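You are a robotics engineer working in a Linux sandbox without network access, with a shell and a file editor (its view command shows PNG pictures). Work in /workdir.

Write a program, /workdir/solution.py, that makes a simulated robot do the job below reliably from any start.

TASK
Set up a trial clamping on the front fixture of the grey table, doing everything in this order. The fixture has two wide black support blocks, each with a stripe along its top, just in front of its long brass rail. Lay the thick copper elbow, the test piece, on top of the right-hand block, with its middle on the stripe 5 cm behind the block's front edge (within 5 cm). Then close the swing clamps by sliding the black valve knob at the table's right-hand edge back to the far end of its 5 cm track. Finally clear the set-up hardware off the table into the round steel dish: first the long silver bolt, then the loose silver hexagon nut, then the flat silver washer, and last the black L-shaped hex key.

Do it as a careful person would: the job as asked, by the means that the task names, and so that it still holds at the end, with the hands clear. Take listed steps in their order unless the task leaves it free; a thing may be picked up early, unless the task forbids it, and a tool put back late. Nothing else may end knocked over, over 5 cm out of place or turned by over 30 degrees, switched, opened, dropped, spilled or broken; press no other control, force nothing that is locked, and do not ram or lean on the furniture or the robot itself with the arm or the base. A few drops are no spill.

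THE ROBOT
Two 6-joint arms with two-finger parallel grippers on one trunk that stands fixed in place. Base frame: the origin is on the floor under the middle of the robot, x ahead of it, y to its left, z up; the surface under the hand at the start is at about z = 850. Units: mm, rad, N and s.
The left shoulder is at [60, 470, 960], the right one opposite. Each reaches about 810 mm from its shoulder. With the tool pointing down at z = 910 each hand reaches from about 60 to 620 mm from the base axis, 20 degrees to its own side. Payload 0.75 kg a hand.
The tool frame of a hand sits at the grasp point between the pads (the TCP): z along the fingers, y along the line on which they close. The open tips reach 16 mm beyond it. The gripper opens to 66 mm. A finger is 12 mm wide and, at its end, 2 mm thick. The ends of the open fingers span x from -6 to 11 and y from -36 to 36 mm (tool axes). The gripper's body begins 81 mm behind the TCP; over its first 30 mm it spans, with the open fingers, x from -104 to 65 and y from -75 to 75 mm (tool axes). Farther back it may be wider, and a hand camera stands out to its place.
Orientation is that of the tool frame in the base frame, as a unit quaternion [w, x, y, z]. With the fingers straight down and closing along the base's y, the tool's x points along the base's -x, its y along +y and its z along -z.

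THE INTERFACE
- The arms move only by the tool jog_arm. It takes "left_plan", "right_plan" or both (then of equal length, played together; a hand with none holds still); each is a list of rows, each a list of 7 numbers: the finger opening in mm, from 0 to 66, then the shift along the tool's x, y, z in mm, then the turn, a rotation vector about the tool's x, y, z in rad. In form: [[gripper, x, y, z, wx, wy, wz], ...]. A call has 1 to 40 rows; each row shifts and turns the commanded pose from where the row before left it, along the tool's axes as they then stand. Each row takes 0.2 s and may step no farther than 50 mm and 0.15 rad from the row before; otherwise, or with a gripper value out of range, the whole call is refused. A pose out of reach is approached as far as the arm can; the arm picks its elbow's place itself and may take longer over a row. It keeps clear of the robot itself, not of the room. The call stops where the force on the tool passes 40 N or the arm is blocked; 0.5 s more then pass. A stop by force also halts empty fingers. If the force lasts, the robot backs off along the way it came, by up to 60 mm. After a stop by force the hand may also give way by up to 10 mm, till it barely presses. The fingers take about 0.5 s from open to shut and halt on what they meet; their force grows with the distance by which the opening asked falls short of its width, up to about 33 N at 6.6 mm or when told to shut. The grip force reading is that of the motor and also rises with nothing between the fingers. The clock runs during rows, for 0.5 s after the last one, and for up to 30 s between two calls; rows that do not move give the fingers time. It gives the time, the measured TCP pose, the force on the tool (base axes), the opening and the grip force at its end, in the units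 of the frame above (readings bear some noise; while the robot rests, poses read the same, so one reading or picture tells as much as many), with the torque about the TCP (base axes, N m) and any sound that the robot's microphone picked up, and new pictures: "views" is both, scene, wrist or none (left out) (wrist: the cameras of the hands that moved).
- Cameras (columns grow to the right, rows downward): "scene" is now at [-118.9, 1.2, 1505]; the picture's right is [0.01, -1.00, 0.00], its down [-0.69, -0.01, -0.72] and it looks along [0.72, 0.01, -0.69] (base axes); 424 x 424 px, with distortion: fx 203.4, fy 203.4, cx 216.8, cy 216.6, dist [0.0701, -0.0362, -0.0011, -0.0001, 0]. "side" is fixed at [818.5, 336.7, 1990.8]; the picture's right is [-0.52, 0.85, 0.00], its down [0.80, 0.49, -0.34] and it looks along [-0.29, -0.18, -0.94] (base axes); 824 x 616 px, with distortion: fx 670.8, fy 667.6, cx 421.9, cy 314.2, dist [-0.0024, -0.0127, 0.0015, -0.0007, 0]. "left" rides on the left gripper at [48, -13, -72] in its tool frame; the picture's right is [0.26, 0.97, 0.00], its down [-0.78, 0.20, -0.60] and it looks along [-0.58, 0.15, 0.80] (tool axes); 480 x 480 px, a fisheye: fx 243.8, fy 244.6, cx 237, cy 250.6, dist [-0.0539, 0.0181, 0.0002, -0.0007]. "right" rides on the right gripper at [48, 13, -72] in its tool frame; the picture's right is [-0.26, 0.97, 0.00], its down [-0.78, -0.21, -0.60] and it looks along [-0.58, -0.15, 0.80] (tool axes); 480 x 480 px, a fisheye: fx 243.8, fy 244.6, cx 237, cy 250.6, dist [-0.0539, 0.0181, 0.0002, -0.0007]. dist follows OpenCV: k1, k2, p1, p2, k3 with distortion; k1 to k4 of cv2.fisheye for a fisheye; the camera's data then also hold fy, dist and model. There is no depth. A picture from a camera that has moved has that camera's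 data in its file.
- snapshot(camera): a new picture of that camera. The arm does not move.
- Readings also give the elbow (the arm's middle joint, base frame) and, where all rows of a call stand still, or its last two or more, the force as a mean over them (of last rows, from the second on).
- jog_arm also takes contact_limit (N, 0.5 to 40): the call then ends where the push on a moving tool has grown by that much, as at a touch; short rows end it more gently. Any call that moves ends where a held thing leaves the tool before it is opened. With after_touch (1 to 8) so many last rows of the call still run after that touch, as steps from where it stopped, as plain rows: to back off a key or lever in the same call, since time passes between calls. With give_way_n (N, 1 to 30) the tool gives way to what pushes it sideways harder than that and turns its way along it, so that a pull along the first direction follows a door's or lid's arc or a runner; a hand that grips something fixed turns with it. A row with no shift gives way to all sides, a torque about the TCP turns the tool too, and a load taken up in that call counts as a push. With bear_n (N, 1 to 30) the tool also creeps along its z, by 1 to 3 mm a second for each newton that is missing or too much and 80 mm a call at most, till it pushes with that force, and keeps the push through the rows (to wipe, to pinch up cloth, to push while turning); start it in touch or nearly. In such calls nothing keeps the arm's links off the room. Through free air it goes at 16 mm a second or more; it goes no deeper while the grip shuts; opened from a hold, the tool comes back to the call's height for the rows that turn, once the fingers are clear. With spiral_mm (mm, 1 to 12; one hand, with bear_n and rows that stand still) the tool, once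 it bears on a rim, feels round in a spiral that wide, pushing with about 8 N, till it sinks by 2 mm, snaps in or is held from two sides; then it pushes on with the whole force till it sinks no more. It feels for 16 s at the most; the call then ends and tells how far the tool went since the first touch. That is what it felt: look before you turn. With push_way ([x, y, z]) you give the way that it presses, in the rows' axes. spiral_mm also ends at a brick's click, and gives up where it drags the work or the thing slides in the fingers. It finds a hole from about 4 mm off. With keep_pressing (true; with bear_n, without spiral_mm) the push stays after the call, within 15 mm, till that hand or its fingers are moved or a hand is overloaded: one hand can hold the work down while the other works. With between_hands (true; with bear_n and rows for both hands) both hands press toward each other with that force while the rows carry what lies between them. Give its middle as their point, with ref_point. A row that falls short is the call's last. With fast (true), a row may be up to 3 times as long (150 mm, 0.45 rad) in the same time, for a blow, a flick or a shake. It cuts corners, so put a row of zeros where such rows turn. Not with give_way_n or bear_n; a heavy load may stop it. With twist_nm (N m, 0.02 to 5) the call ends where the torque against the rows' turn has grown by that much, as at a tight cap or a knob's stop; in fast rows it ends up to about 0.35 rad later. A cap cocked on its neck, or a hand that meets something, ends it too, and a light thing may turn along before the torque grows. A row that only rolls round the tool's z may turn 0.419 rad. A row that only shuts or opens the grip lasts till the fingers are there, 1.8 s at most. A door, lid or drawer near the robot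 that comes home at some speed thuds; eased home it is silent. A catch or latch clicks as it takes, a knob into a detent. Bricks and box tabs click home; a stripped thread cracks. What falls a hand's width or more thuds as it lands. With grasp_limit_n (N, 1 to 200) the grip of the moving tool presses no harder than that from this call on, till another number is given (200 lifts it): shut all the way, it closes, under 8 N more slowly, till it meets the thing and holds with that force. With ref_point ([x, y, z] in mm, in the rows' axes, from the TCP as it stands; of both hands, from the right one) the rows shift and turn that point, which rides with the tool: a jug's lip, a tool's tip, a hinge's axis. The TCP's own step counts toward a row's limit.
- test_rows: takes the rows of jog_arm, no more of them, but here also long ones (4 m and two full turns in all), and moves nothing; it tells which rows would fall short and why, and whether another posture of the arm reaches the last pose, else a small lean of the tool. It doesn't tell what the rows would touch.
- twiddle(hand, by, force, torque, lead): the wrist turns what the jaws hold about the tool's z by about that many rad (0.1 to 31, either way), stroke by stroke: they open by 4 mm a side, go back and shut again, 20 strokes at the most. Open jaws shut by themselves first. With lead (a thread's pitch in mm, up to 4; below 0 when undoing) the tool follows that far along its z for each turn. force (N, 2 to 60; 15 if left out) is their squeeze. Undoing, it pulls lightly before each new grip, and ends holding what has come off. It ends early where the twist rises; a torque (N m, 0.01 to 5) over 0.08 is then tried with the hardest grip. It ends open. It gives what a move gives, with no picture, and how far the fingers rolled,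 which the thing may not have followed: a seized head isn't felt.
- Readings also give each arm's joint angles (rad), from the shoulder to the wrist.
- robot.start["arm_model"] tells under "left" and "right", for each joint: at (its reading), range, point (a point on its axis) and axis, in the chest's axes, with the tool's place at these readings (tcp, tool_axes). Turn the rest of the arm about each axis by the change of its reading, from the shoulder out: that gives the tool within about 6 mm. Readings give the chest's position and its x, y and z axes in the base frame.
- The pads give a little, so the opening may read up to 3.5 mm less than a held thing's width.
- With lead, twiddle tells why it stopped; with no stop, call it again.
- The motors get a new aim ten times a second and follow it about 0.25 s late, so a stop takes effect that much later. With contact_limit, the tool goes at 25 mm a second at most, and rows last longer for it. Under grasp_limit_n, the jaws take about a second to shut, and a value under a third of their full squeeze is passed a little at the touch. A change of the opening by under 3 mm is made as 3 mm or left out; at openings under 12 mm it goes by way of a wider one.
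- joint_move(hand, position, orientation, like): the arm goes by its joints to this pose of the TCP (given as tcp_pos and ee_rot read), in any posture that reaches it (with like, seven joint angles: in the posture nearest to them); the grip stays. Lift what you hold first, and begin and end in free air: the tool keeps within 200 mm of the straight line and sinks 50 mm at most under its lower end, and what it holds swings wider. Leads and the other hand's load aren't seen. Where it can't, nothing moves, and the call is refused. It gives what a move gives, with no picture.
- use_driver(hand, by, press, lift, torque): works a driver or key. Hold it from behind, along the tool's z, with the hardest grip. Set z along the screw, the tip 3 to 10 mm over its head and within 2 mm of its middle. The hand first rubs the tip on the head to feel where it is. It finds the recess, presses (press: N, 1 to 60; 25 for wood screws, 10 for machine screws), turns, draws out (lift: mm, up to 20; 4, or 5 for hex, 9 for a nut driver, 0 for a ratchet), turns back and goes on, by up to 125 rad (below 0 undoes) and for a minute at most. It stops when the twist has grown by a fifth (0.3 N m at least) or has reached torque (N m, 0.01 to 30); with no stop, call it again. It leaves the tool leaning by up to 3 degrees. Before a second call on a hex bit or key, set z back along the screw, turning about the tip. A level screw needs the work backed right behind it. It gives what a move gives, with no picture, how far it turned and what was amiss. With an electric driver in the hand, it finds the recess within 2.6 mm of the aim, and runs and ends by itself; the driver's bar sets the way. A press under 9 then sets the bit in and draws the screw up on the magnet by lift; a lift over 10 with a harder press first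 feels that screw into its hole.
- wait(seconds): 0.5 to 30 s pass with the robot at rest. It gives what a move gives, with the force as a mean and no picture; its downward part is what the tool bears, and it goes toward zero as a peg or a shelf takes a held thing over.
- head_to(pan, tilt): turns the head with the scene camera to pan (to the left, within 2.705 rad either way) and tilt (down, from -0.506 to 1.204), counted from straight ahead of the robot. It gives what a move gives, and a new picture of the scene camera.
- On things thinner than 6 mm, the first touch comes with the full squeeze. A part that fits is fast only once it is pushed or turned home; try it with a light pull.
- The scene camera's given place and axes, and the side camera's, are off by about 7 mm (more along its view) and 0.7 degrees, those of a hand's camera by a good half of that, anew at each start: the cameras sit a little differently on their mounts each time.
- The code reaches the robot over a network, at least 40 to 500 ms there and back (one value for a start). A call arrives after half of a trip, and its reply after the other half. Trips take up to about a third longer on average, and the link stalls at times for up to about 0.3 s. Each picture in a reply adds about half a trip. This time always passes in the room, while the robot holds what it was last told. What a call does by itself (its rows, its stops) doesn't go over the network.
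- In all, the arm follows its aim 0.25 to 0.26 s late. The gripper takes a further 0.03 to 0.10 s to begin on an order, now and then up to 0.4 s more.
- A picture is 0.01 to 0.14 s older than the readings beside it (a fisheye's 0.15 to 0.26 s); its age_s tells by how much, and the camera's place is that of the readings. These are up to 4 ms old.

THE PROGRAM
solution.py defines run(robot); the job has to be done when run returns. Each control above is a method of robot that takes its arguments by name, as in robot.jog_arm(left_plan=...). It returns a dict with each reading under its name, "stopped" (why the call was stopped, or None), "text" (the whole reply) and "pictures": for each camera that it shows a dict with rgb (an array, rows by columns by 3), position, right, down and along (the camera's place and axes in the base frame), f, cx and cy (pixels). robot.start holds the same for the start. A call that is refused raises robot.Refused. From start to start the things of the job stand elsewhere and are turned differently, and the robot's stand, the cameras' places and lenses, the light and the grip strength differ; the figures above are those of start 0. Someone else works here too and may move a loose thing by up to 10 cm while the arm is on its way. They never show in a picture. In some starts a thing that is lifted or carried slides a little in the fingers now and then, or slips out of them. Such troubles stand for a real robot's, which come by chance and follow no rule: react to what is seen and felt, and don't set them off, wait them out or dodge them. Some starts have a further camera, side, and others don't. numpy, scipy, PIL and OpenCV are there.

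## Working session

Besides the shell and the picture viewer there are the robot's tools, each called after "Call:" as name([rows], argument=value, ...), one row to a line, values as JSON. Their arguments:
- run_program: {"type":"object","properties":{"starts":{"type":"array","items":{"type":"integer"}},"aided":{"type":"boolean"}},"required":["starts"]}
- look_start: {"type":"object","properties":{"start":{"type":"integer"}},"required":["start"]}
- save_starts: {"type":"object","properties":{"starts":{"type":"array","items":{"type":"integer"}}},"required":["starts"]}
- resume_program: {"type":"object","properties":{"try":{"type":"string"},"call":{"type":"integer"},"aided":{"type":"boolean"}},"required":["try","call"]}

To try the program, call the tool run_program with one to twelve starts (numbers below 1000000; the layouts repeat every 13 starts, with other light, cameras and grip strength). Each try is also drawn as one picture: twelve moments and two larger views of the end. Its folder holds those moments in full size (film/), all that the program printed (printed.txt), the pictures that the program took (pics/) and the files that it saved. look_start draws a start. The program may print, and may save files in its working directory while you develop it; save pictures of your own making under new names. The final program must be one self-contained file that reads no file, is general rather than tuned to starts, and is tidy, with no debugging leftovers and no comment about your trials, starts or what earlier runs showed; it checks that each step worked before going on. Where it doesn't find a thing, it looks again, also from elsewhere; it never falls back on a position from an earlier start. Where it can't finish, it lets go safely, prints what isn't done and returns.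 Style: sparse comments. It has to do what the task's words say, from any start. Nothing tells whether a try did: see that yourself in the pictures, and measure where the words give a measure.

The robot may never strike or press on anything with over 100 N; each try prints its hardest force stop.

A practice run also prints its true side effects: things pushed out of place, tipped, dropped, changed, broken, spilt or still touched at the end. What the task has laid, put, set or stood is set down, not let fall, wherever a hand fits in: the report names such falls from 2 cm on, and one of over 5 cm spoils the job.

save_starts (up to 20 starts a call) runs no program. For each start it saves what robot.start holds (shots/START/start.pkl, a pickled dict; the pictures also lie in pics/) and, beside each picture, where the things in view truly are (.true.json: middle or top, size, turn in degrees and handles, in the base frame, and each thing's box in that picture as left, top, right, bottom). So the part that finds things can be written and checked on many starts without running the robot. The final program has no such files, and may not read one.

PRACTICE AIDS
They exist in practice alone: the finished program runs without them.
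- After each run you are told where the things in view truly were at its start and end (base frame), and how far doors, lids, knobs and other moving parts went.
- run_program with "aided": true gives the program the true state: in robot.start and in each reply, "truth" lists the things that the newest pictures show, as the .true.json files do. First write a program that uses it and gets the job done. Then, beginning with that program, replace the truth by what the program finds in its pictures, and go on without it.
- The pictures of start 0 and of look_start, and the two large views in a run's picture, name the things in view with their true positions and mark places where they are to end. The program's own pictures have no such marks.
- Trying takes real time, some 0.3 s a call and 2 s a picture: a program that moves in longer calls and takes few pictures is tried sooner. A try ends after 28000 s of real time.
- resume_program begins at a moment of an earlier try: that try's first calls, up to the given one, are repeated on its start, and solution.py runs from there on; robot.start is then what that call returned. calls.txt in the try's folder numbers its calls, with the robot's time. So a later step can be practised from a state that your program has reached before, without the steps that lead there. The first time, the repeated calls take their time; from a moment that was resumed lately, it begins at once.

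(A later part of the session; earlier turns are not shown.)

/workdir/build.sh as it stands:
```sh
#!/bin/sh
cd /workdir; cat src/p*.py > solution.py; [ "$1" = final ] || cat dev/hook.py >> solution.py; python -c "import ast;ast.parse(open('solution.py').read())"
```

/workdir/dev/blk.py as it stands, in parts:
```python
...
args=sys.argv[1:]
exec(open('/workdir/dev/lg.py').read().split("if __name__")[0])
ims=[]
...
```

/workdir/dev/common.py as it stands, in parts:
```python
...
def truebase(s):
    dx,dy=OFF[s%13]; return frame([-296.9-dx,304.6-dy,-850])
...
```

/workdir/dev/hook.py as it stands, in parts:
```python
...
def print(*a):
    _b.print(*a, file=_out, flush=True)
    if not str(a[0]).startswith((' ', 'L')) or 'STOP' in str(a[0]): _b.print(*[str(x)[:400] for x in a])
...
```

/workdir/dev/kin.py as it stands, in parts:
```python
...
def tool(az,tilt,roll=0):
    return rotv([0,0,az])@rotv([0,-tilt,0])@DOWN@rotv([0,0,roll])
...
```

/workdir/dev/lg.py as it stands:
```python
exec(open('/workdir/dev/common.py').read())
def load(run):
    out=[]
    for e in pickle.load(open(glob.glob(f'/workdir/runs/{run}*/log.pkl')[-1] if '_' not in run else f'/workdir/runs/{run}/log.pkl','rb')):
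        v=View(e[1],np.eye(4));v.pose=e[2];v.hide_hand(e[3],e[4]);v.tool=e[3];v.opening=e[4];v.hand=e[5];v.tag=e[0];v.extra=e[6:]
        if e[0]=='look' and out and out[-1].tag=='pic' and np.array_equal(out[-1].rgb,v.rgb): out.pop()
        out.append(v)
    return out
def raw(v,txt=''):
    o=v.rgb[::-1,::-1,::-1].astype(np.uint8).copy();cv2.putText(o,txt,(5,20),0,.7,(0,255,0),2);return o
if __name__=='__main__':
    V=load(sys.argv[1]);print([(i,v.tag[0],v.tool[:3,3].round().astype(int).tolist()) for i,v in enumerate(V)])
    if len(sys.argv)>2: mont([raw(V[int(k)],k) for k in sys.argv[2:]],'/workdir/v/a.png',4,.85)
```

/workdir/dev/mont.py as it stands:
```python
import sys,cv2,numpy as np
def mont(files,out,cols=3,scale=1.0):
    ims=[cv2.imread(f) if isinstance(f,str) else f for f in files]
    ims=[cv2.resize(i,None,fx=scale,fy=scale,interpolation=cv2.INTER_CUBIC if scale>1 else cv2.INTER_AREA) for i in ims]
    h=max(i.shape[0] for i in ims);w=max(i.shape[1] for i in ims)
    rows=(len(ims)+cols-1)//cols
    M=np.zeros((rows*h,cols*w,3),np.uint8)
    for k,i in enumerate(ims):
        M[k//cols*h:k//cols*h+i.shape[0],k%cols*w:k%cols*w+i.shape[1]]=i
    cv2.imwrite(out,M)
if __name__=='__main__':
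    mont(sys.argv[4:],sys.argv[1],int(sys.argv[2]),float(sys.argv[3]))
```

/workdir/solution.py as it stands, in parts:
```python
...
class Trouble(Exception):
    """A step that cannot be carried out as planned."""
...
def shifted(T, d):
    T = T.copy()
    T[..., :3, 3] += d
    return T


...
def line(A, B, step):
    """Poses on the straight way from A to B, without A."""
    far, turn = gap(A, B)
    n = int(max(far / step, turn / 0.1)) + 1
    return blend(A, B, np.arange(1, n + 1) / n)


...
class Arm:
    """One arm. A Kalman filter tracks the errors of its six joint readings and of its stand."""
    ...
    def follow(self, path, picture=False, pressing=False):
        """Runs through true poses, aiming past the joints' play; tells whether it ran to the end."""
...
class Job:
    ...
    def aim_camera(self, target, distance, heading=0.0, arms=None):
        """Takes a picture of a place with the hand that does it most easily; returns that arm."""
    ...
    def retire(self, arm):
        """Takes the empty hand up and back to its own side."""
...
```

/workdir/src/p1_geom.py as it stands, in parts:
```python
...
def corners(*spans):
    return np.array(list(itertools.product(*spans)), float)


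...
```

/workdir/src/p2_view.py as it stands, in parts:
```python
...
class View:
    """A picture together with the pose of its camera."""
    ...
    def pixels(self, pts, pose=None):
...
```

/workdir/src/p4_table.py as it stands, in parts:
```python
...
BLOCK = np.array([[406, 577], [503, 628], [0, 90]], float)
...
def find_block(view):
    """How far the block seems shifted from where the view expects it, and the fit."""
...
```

View /workdir/v/a.png

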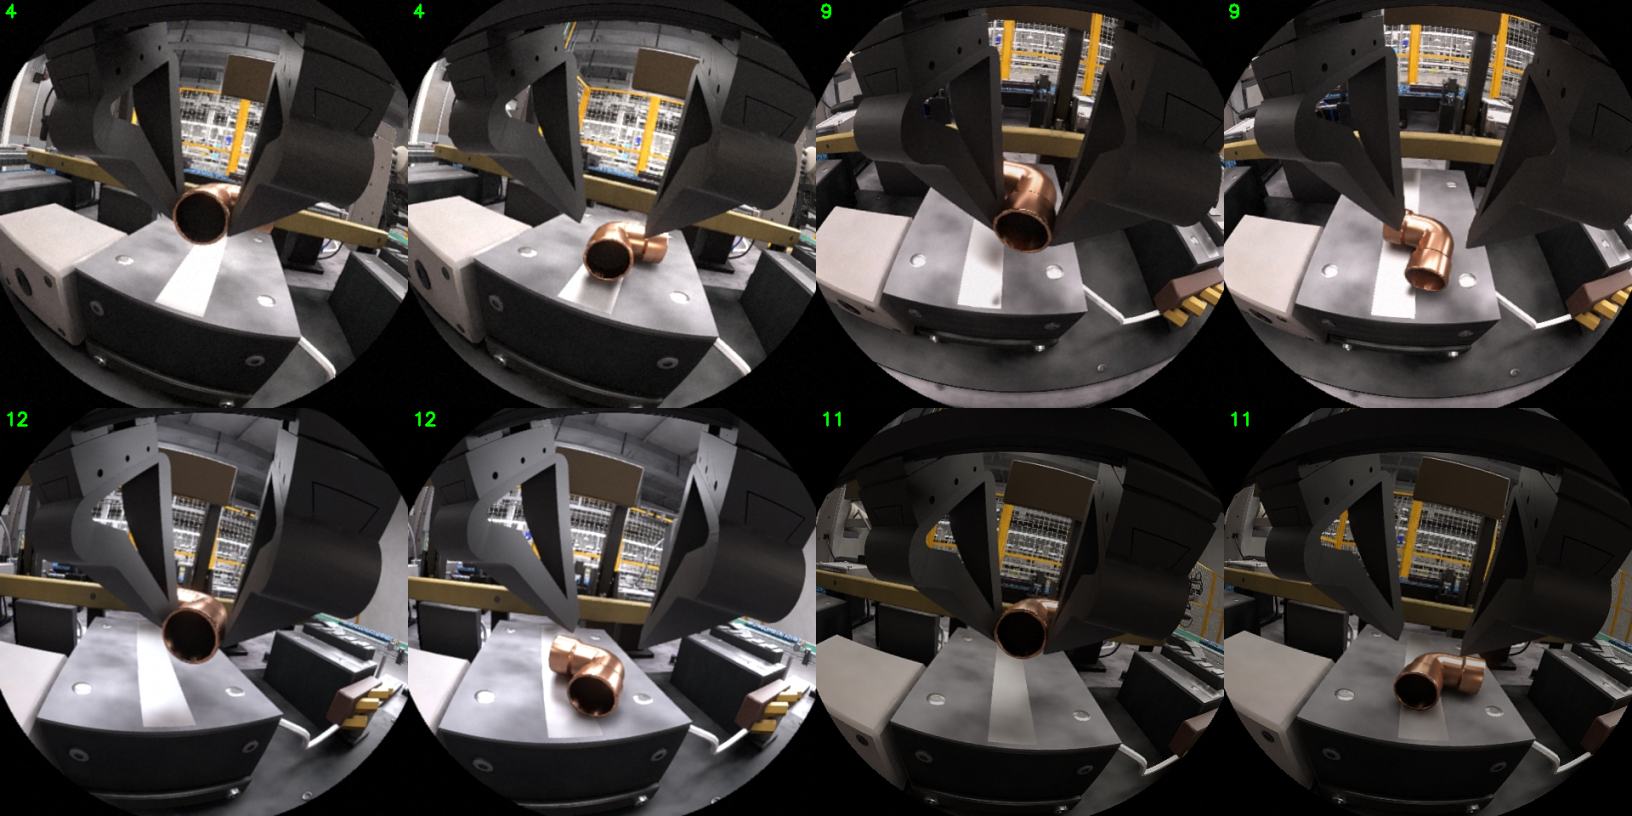

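View /workdir/runs/008_start12/film.png

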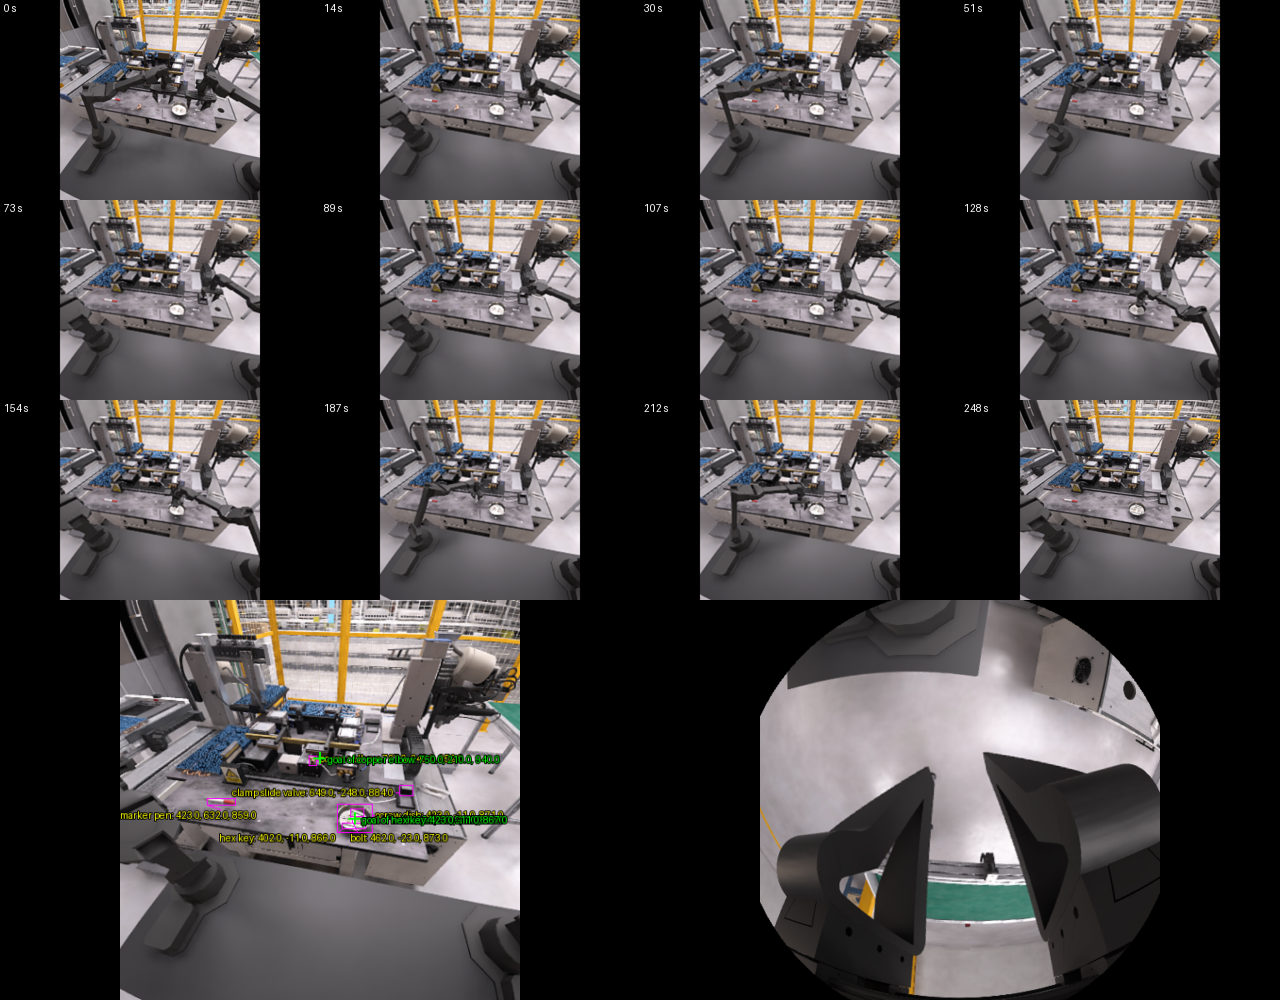

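```bash
cd /workdir && ls runs/008_start12/film runs/008_start12/pics | head -50; cut -c1-200 runs/008_start12/dev.txt | sed -n 1,22p; sed -n 20,45p runs/008_start12/calls.txt | cut -c1-160
```

```text
runs/008_start12/film:
00_0s.png
01_14s.png
02_30s.png
03_51s.png
04_73s.png
05_89s.png
06_107s.png
07_128s.png
08_154s.png
09_187s.png
10_212s.png
11_248s.png

runs/008_start12/pics:
000_left.json
000_left.png
000_right.json
000_right.png
000_scene.json
000_scene.png
000_side.json
000_side.png
004_scene.json
004_scene.png
005_right.json
005_right.png
007_right.json
007_right.png
010_left.json
010_left.png
012_left.json
012_left.png
019_left.json
019_left.png
028_left.json
028_left.png
031_right.json
031_right.png
044_right.json
044_right.png
045_right.json
045_right.png
053_right.json
053_right.png
067_right.json
067_right.png
068_right.json
068_right.png
069_right.json
L0 t14 r at [ 61. 105. 168.] m0.84/1 dp [-9.6 15.6  3.3] da 1.7  {'n': ([121.7, 157.7], 0, 88), 'b': ([166.6, 127.6], 272, 80)}  
L1 t18 r at [ 67. 283. 164.] m0.91/1 dp [ 1.6  1.7 -3.6] da 0.8  {'h': ([66.0, 417.6], 192, 92)}  ('dish', array([125., 295.]))
L2 t30 l at [ 61. 482. 167.] m0.80/1 dp [-8.1 12.5  2.4] da 3.8  {'h': ([66.0, 417.5], 193, 89), 'c': ([82.3, 652.3], 305, 56), 'w': ([219.5, 498.6], 0, 84)}  
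 plan copper elbow 0.8 ('left', 'lean 40', [-0.07, -0.04, 2.54, -1.25, 0.54, 2.05])
L3 t37 l at [ 67. 658.  75.] m0.79/1 dp [ 4.  -5.5 -1.2] da 1.5  {'c': ([88.9, 652.6], 320, 62)}  
  feel None [-0.8 -0.3  1.7] at [ 66.4 656.1  19.6] lean 40 F [0.9, 2.1, 3.8]
  shut 23.4 at [ 65.6 655.7  21.1]
  block [ 5.5 -0.5  0. ] 0.74
  feel -3.5 [1.3 0.  3.5] at [431.4 552.5 110.1] lean 46 F [14.9, -4.1, 10.8]
  block [ 1.  -0.5 -1. ] 0.70
  on block (array([454.3, 551.5]), 0.46338826417922974)
L4 t73 r at [197.  61. 120.] m0.85/1 dp [-2.5 -4.9  0.3] da 0.3  {'n': ([121.9, 157.4], -9, 88), 'b': ([166.1, 127.9], 274, 86)}  
  knob 2.25 0.9751946
  feel 50.0 [50.  -0.1  2. ] at [279.5  56.5  50.3] lean 32 F [-27.0, -10.4, 0.4]
L5 t93 r at [201.  63. 120.] m0.96/1 dp [ 0.2 -0.1  0.3] da 0.1  {'n': ([121.6, 157.6], -9, 87), 'b': ([166.5, 128.2], 272, 88)}  
  knob 49.0625 0.94303143
 plan hex key 1.9 ('left', 'lean 6', [-0.86, 0.48, 1.56, -0.04, 1.13, 2.13])
 plan bolt 1.7 ('right', 'lean 6', [0.59, 0.58, 1.37, 0.09, 1.17, -1.03])
L6 t101 r at [165. 131.  72.] m0.93/1 dp [-0.4 -2.2  0.2] da 0.1  {'b': ([166.0, 128.5], 272, 91)}  
  feel -1.1 [-0.4 -0.3  1.1] at [165.8 133.2  16.7] lean 6 F [4.4, 3.0, 14.3]
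  shut 8.3 at [164.1 133.6  17.8]
L7 t114 r at [163. 294.  80.] m0.82/1 dp [-1.7  0.2  0.2] da 0.2    ('dish', array([126., 292.]))
20 60.6 s jog_arm
21 67.6 s jog_arm
22 72.7 s jog_arm
23 76.1 s jog_arm
24 77.8 s jog_arm
25 80.8 s jog_arm
26 83.0 s jog_arm
27 84.5 s jog_arm
28 85.9 s jog_arm
29 87.2 s jog_arm
30 89.4 s jog_arm
31 92.6 s jog_arm
32 101.2 s jog_arm
33 103.4 s jog_arm
34 105.7 s jog_arm
35 107.1 s jog_arm
36 108.6 s jog_arm
37 110.8 s jog_arm
38 113.8 s jog_arm
39 115.8 s jog_arm
40 117.4 s jog_arm
41 118.6 s jog_arm
42 119.7 s jog_arm
43 121.1 s jog_arm
44 122.4 s jog_arm
45 123.6 s jog_arm
```

```bash
cd /workdir && cat > dev/zoomfilm.py <<'EOF'
import sys,glob,cv2,numpy as np
sys.path.insert(0,'/workdir/dev')
from mont import mont
run=sys.argv[1];x0,y0,x1,y1=map(int,sys.argv[2].split(','));k=int(sys.argv[3])
F=sorted(glob.glob(f'/workdir/runs/{run}/film/*.png'));ims=[]
for i in sys.argv[4:]:
    im=cv2.imread(F[int(i)]);print(im.shape)
    o=cv2.resize(im[y0:y1,x0:x1],None,fx=k,fy=k,interpolation=cv2.INTER_CUBIC);cv2.putText(o,F[int(i)].split('/')[-1],(5,20),0,.7,(0,255,0),2);ims.append(o)
mont(ims,'/workdir/v/a.png',3,1)
EOF
python dev/zoomfilm.py 008_start12 165,115,270,190 5 2 4 5 6 7 11
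```

```text
(400, 640, 3)
(400, 640, 3)
(400, 640, 3)
(400, 640, 3)
(400, 640, 3)
(400, 640, 3)
```

View /workdir/v/a.png

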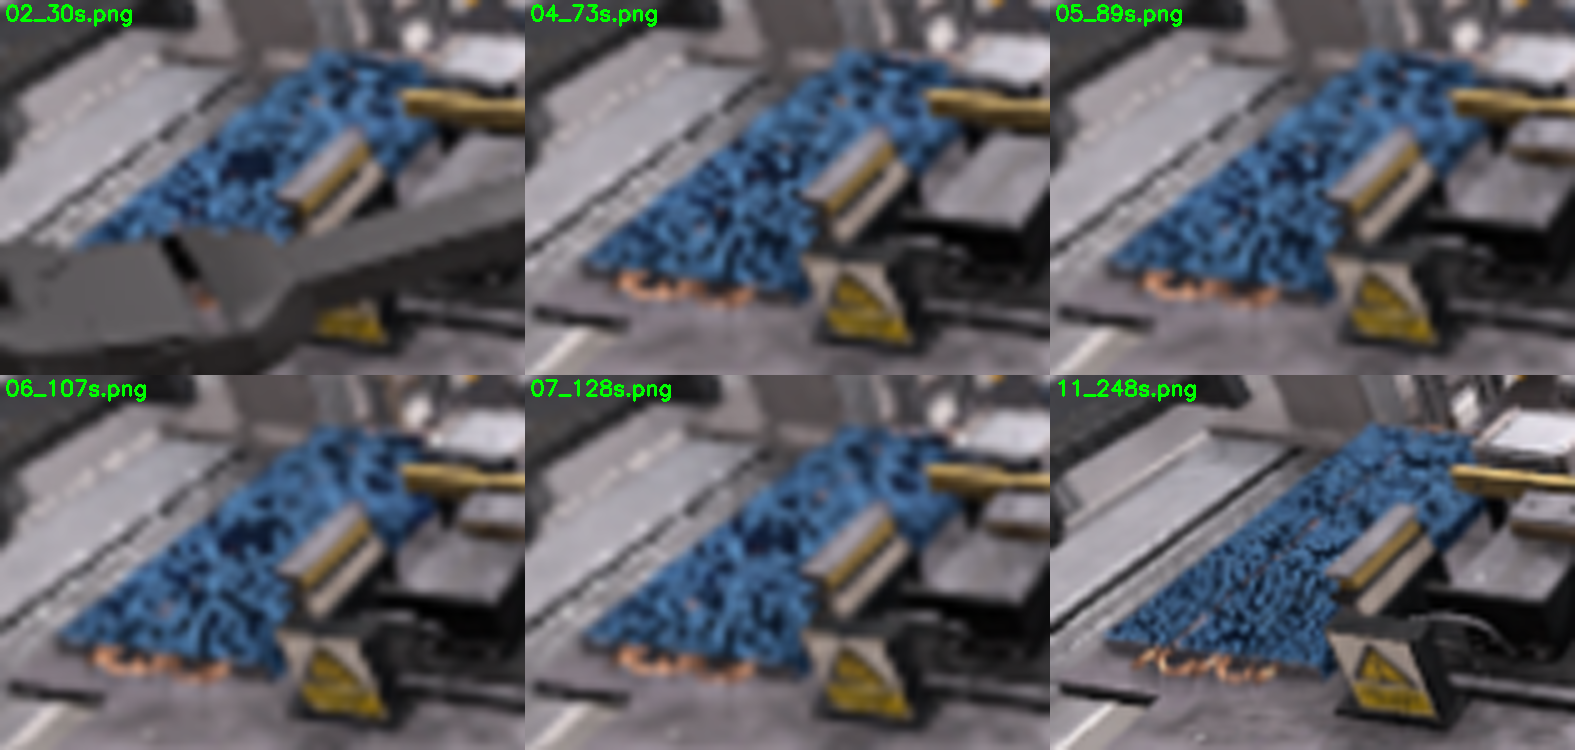

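```bash
cd /workdir && python dev/zoomfilm.py 008_start12 262,115,367,190 5 2 4 5 6 9 11 >/dev/null
```

```text
(no output)
```

View /workdir/v/a.png

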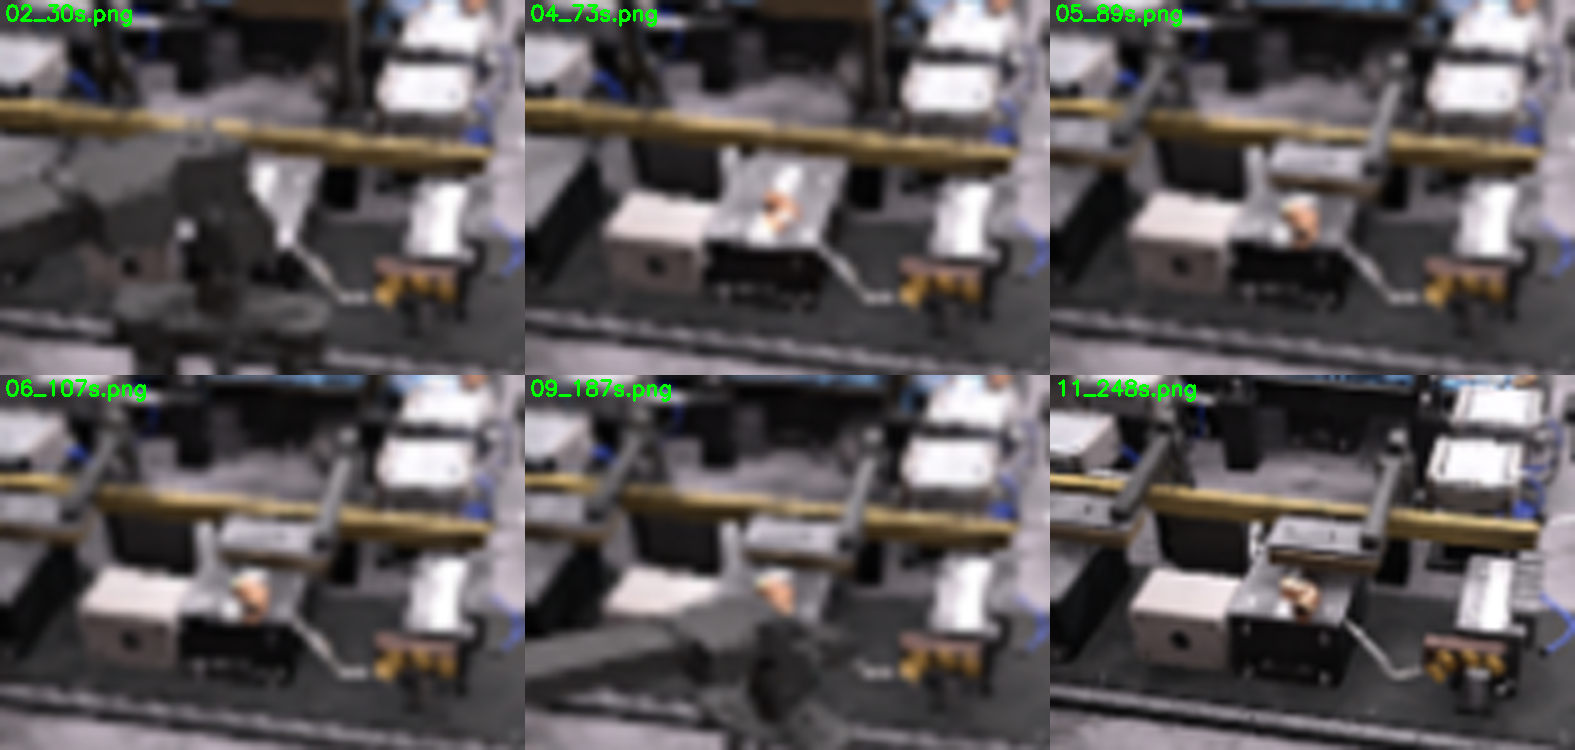

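```bash
cd /workdir && python - <<'EOF'
import json,glob
for f in glob.glob('/workdir/shots/12/pics/*side*.true.json'):
    for t in json.load(open(f))['things']:
        if 'clamp' in t['name'] or 'elbow' in t['name']: print(t)
EOF
./build.sh && cat >> solution.py <<'EOF'
_feel = Arm.feel
def _f(self, pose, way, stages):
    if way[0] > 0.5:
        for s in np.arange(0, 51, 5.0):
            self.follow(line(self.pose, shifted(pose, s * way), 4), pressing=True)
            self.robot.snapshot(camera='side')
        self.robot.wait(seconds=2); self.robot.snapshot(camera='side')
    return _feel(self, pose, way, stages)
Arm.feel = _f
def _cl(self, kind):
    self.retire(self.arms[1])
    arm = self.arms[0]
    for h, d in ((0, 260), (-0.9, 260)):
        self.aim_camera((470, 565, 100), d, h, [arm])
    raise Trouble('test')
Job.clear = _cl
EOF
```

```text
{'name': 'copper elbow', 'centre': [381.0, 350.0, 862.0], 'size': [48.0, 48.0, 25.0], 'yaw': -46.0, 'tilt': 0, 'foot_top_z': [850.0, 875.0], 'box': [491, 345, 518, 367]}
{'name': 'clamp slide valve', 'centre': [599.0, -248.0, 884.0], 'handles': [[599.0, -248.0, 890.0]], 'moves': 'slides', 'axis': [1.0, 0.0, 0.0], 'now': 0.0, 'shut_open': [0.0, 50.0], 'box': [252, 190, 278, 219]}
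```

Call:
run_program(starts=[12])

```text
start 12: the program ran to its end; ended at 140 s after 63 calls; force stops 0; side effects: none; picture: runs/009_start12/film.png
truly, at the start (base frame, mm): copper elbow middle [381.0, 350.0, 862.0], turned -46.0 degrees; front fixture top [745.0, 355.0, 940.0], turned -90.0 degrees; clamp slide valve middle [599.0, -248.0, 884.0], slid to 0.0 (shut 0.0, open 50.0); bolt middle [462.0, -177.0, 859.0], turned -88.0 degrees; screw dish middle [423.0, -11.0, 871.0], turned -94.0 degrees; nut middle [417.0, -147.0, 854.0], turned -159.0 degrees; washer middle [516.0, 194.0, 851.0], turned 131.0 degrees; hex key middle [362.0, 112.0, 852.0], turned -167.0 degrees; screw middle [406.0, 6.0, 867.0], turned -94.0 degrees
truly, at the end (base frame, mm): copper elbow middle [723.0, 264.0, 952.0], turned 3.0 degrees; front fixture top [745.0, 355.0, 940.0], turned -90.0 degrees; clamp slide valve middle [649.0, -248.0, 884.0], slid to 50.0 (shut 0.0, open 50.0); bolt middle [462.0, -177.0, 859.0], turned -88.0 degrees; screw dish middle [423.0, -11.0, 871.0], turned -94.0 degrees; nut middle [417.0, -147.0, 854.0], turned -159.0 degrees; washer middle [516.0, 194.0, 851.0], turned 131.0 degrees; hex key middle [362.0, 112.0, 852.0], turned -167.0 degrees; marker pen middle [423.0, 632.0, 859.0], turned -90.0 degrees
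truly, parts that move: clamp slide valve slides from 0 (shut) to 50 (open) mm: 0 at the start, 0 to 50 on the way, 50 at the end; front inner swing clamp turns from -3 (shut) to 78 (open) degrees: 78 at the start, -3 to 78 on the way, -3 at the end; front outer swing clamp turns from -3 (shut) to 78 (open) degrees: 78 at the start, -3 to 78 on the way, -3 at the end; drive cabinet fan turns from 0 (shut) to 360 (open) degrees: -0 at the start, -0 to -0 on the way, -0 at the end
Stopped: test. Not done: put the bolt into the dish; put the nut into the dish; put the washer into the dish; put the hex key into the dish.
cpu 10
```

```bash
cd /workdir && python - <<'EOF'
import glob,cv2,sys
sys.path.insert(0,'dev')
from mont import mont
F=sorted(glob.glob('runs/009_start12/pics/*side.png'))[1:]
ims=[]
for i,f in enumerate(F):
    im=cv2.imread(f)[60:260,400:600]
    o=cv2.resize(im,None,fx=2,fy=2,interpolation=cv2.INTER_CUBIC);cv2.putText(o,str(5*i),(5,20),0,.7,(0,255,0),2);ims.append(o)
mont(ims,'v/a.png',4,1)
print(F, sorted(glob.glob('runs/009_start12/pics/*left.png'))[-2:])
EOF
```

```text
['runs/009_start12/pics/042_side.png', 'runs/009_start12/pics/044_side.png', 'runs/009_start12/pics/047_side.png', 'runs/009_start12/pics/049_side.png', 'runs/009_start12/pics/051_side.png', 'runs/009_start12/pics/054_side.png', 'runs/009_start12/pics/056_side.png', 'runs/009_start12/pics/058_side.png', 'runs/009_start12/pics/061_side.png', 'runs/009_start12/pics/063_side.png', 'runs/009_start12/pics/065_side.png', 'runs/009_start12/pics/068_side.png'] ['runs/009_start12/pics/080_left.png', 'runs/009_start12/pics/081_left.png']
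```

View /workdir/v/a.png

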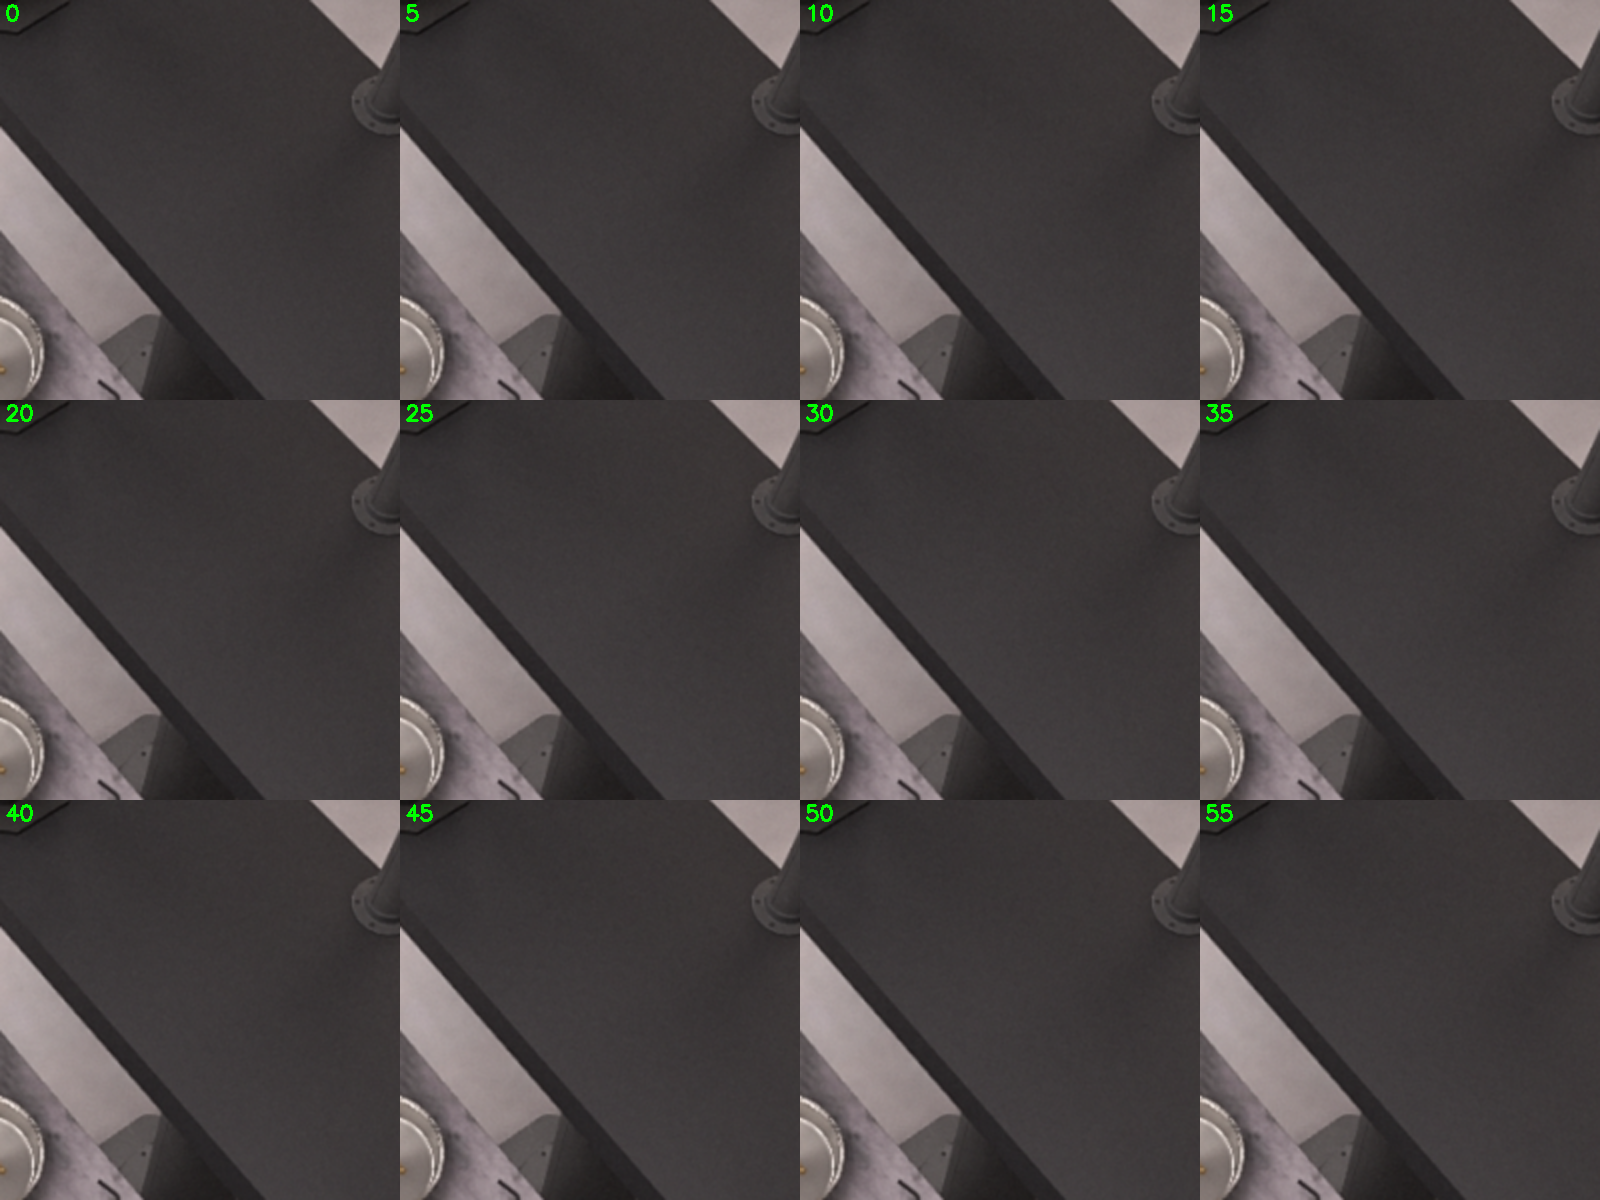

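```bash
cd /workdir && cat > dev/sidez.py <<'EOF'
import glob,cv2,sys,json,numpy as np
sys.path.insert(0,'/workdir/dev')
from mont import mont
F=sorted(glob.glob(f'/workdir/runs/{sys.argv[1]}/pics/*side.png'))
j=json.load(open(F[0][:-4]+'.json'));j=j.get('camera',j)
d=np.array([800,260,940])-j['position'];z=d@j['along'];u=int(j['f']*(d@j['right'])/z+j['cx']);v=int(j['f']*(d@j['down'])/z+j['cy'])
ims=[]
for i in sys.argv[2:]:
    im=cv2.imread(F[int(i)])[v-80:v+80,u-80:u+80]
    o=cv2.resize(im,None,fx=2.5,fy=2.5,interpolation=cv2.INTER_CUBIC);cv2.putText(o,i,(5,20),0,.7,(0,255,0),2);ims.append(o)
mont(ims,'/workdir/v/a.png',4,1)
EOF
python dev/sidez.py 009_start12 1 4 6 8 9 10 11 12
```

```text
(no output)
```

View /workdir/v/a.png

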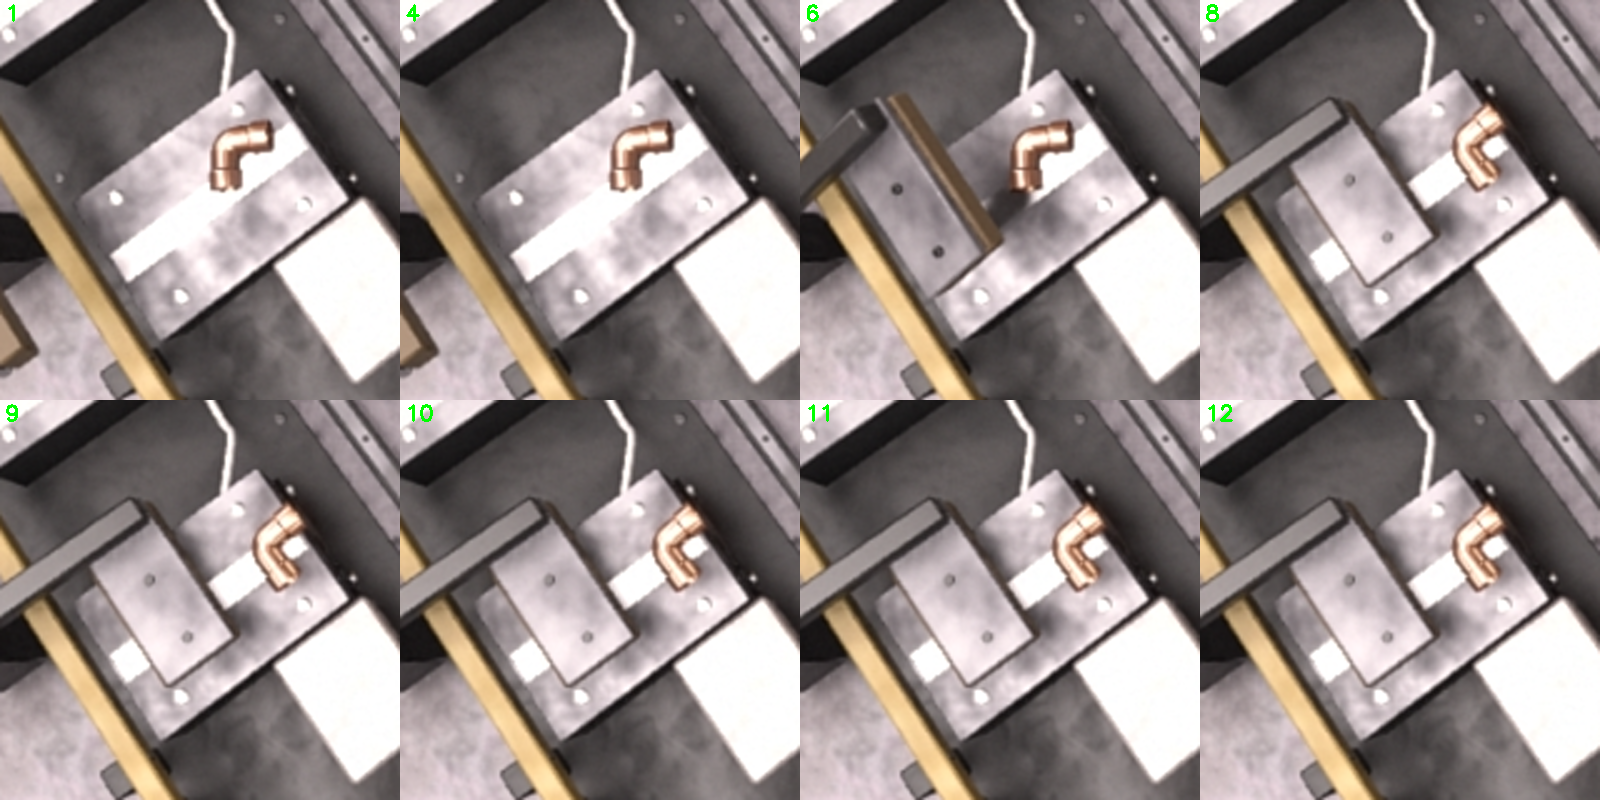

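```bash
cd /workdir && python - <<'EOF'
exec(open('/workdir/dev/lg.py').read().split("if __name__")[0])
V=load('009_start12')
ims=[cv2.resize(raw(v),None,fx=1.6,fy=1.6) for v in V[-2:]]
print([v.tool[:3,3] for v in V[-2:]])
mont(ims,'v/a.png',2,1)
EOF
python dev/sidez.py 009_start12 5 6 7 8; cp v/a.png v/b.png; python - <<'EOF'
exec(open('/workdir/dev/lg.py').read().split("if __name__")[0])
V=load('009_start12')
ims=[cv2.resize(raw(v),None,fx=1.66,fy=1.66) for v in V[-2:]]
a=np.hstack(ims);b=cv2.imread('/workdir/v/b.png')
cv2.imwrite('/workdir/v/a.png',np.vstack([a[100:650,:1590],b[:,:1590]]))
EOF
```

```text
[array([352.6, 601.7, 227.8]), array([363.7, 626.9, 229.6])]
```

View /workdir/v/a.png

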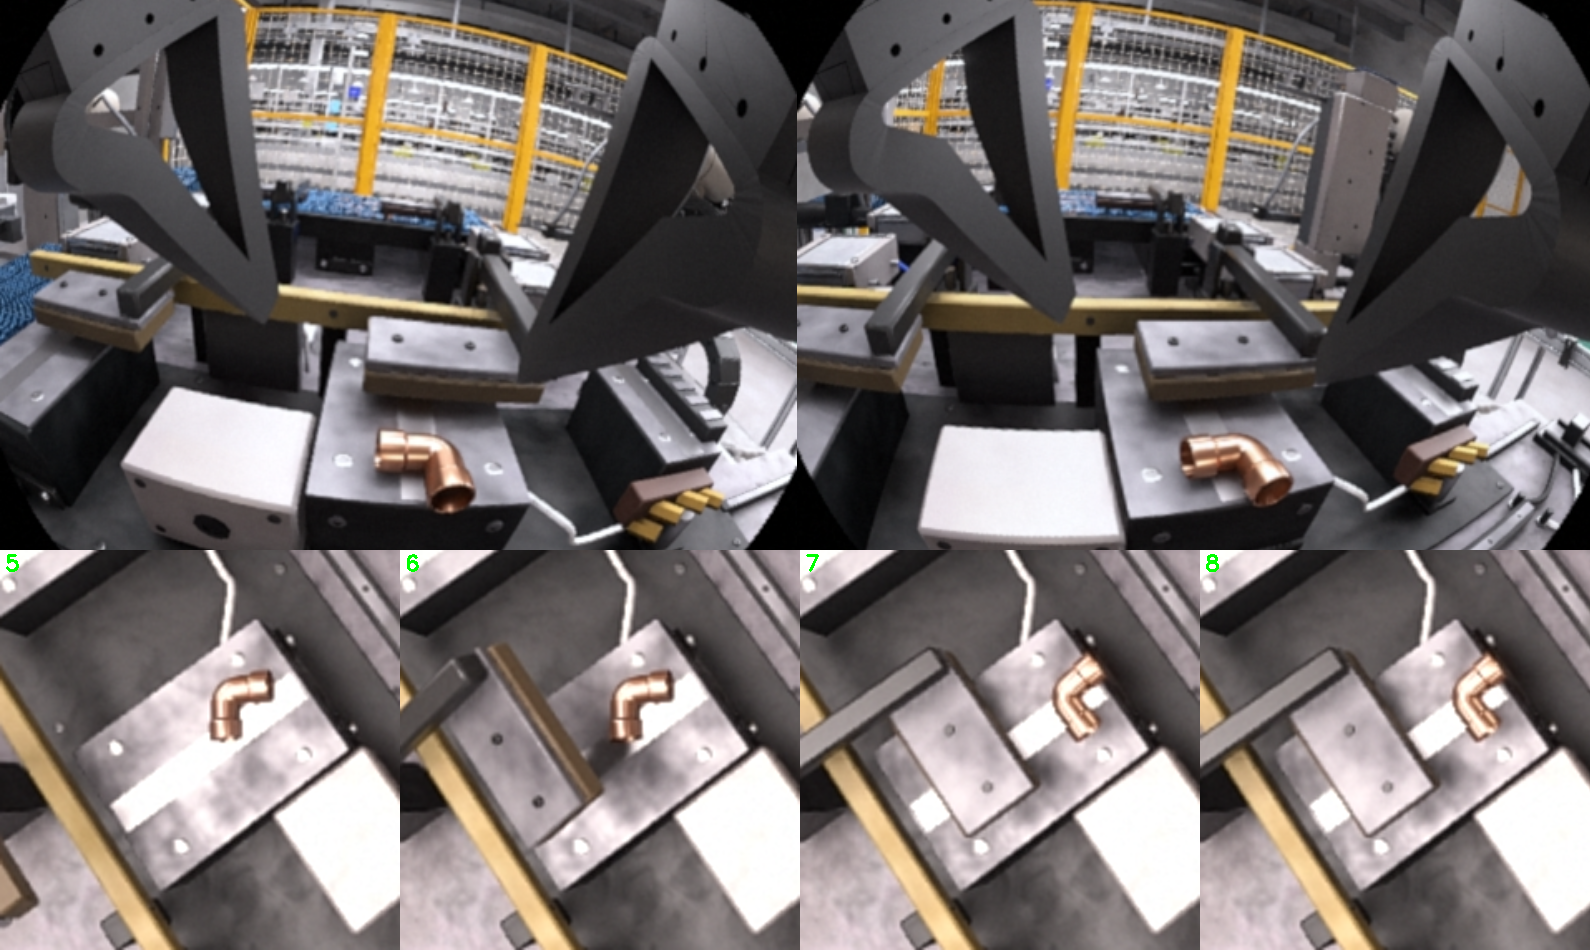

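```bash
cd /workdir && cat > dev/pad.py <<'EOF'
exec(open('/workdir/dev/lg.py').read().split("if __name__")[0])
V=load('009_start12')[-2:]
F=sorted(glob.glob('/workdir/runs/009_start12/pics/*side.png'))
j=json.load(open(F[-1][:-4]+'.json'));j=dict(j.get('camera',j));j['rgb']=cv2.imread(F[-1])[...,::-1]
S=View(j,truebase(12))
ims=[]
def draw(v,box,o,k,u0,v0,col):
    c=corners(*box)
    for a in range(8):
        for b in range(a):
            if (c[a]!=c[b]).sum()==1:
                uv=(v.pixels(np.linspace(c[a],c[b],12))[0]-[u0,v0]+.5)*k-.5
                cv2.polylines(o,[np.round(uv*16).astype(np.int32)],False,col,1,cv2.LINE_AA,4)
PAD=eval(sys.argv[1])
for v in V+[S]:
    sh,fit=find_block(v);print(sh,fit)
    if v is S: sh=np.array(eval(sys.argv[2]),float)
    v.pose=shifted(v.pose,-sh)
    u,w=v.pixels(np.array([490.,565,100]))[0].astype(int);r=85;k=4
    o=cv2.resize(v.rgb[w-r:w+r,u-r:u+r,::-1].astype(np.uint8),None,fx=k,fy=k,interpolation=cv2.INTER_CUBIC)
    draw(v,BLOCK,o,k,u-r,w-r,(0,255,0));draw(v,PAD,o,k,u-r,w-r,(0,0,255))
    ims.append(o[::-1,::-1] if v is not S else o)
mont(ims[1:],'/workdir/v/a.png',2,1)
EOF
python dev/pad.py "((480,535),(490,590),(112,132))" "(0,0,0)"
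```

```text
[-7.   1.   1.5] 0.4074
[-5. -1.  1.] 0.40896147
[6.  3.  1.5] 0.4456472
```

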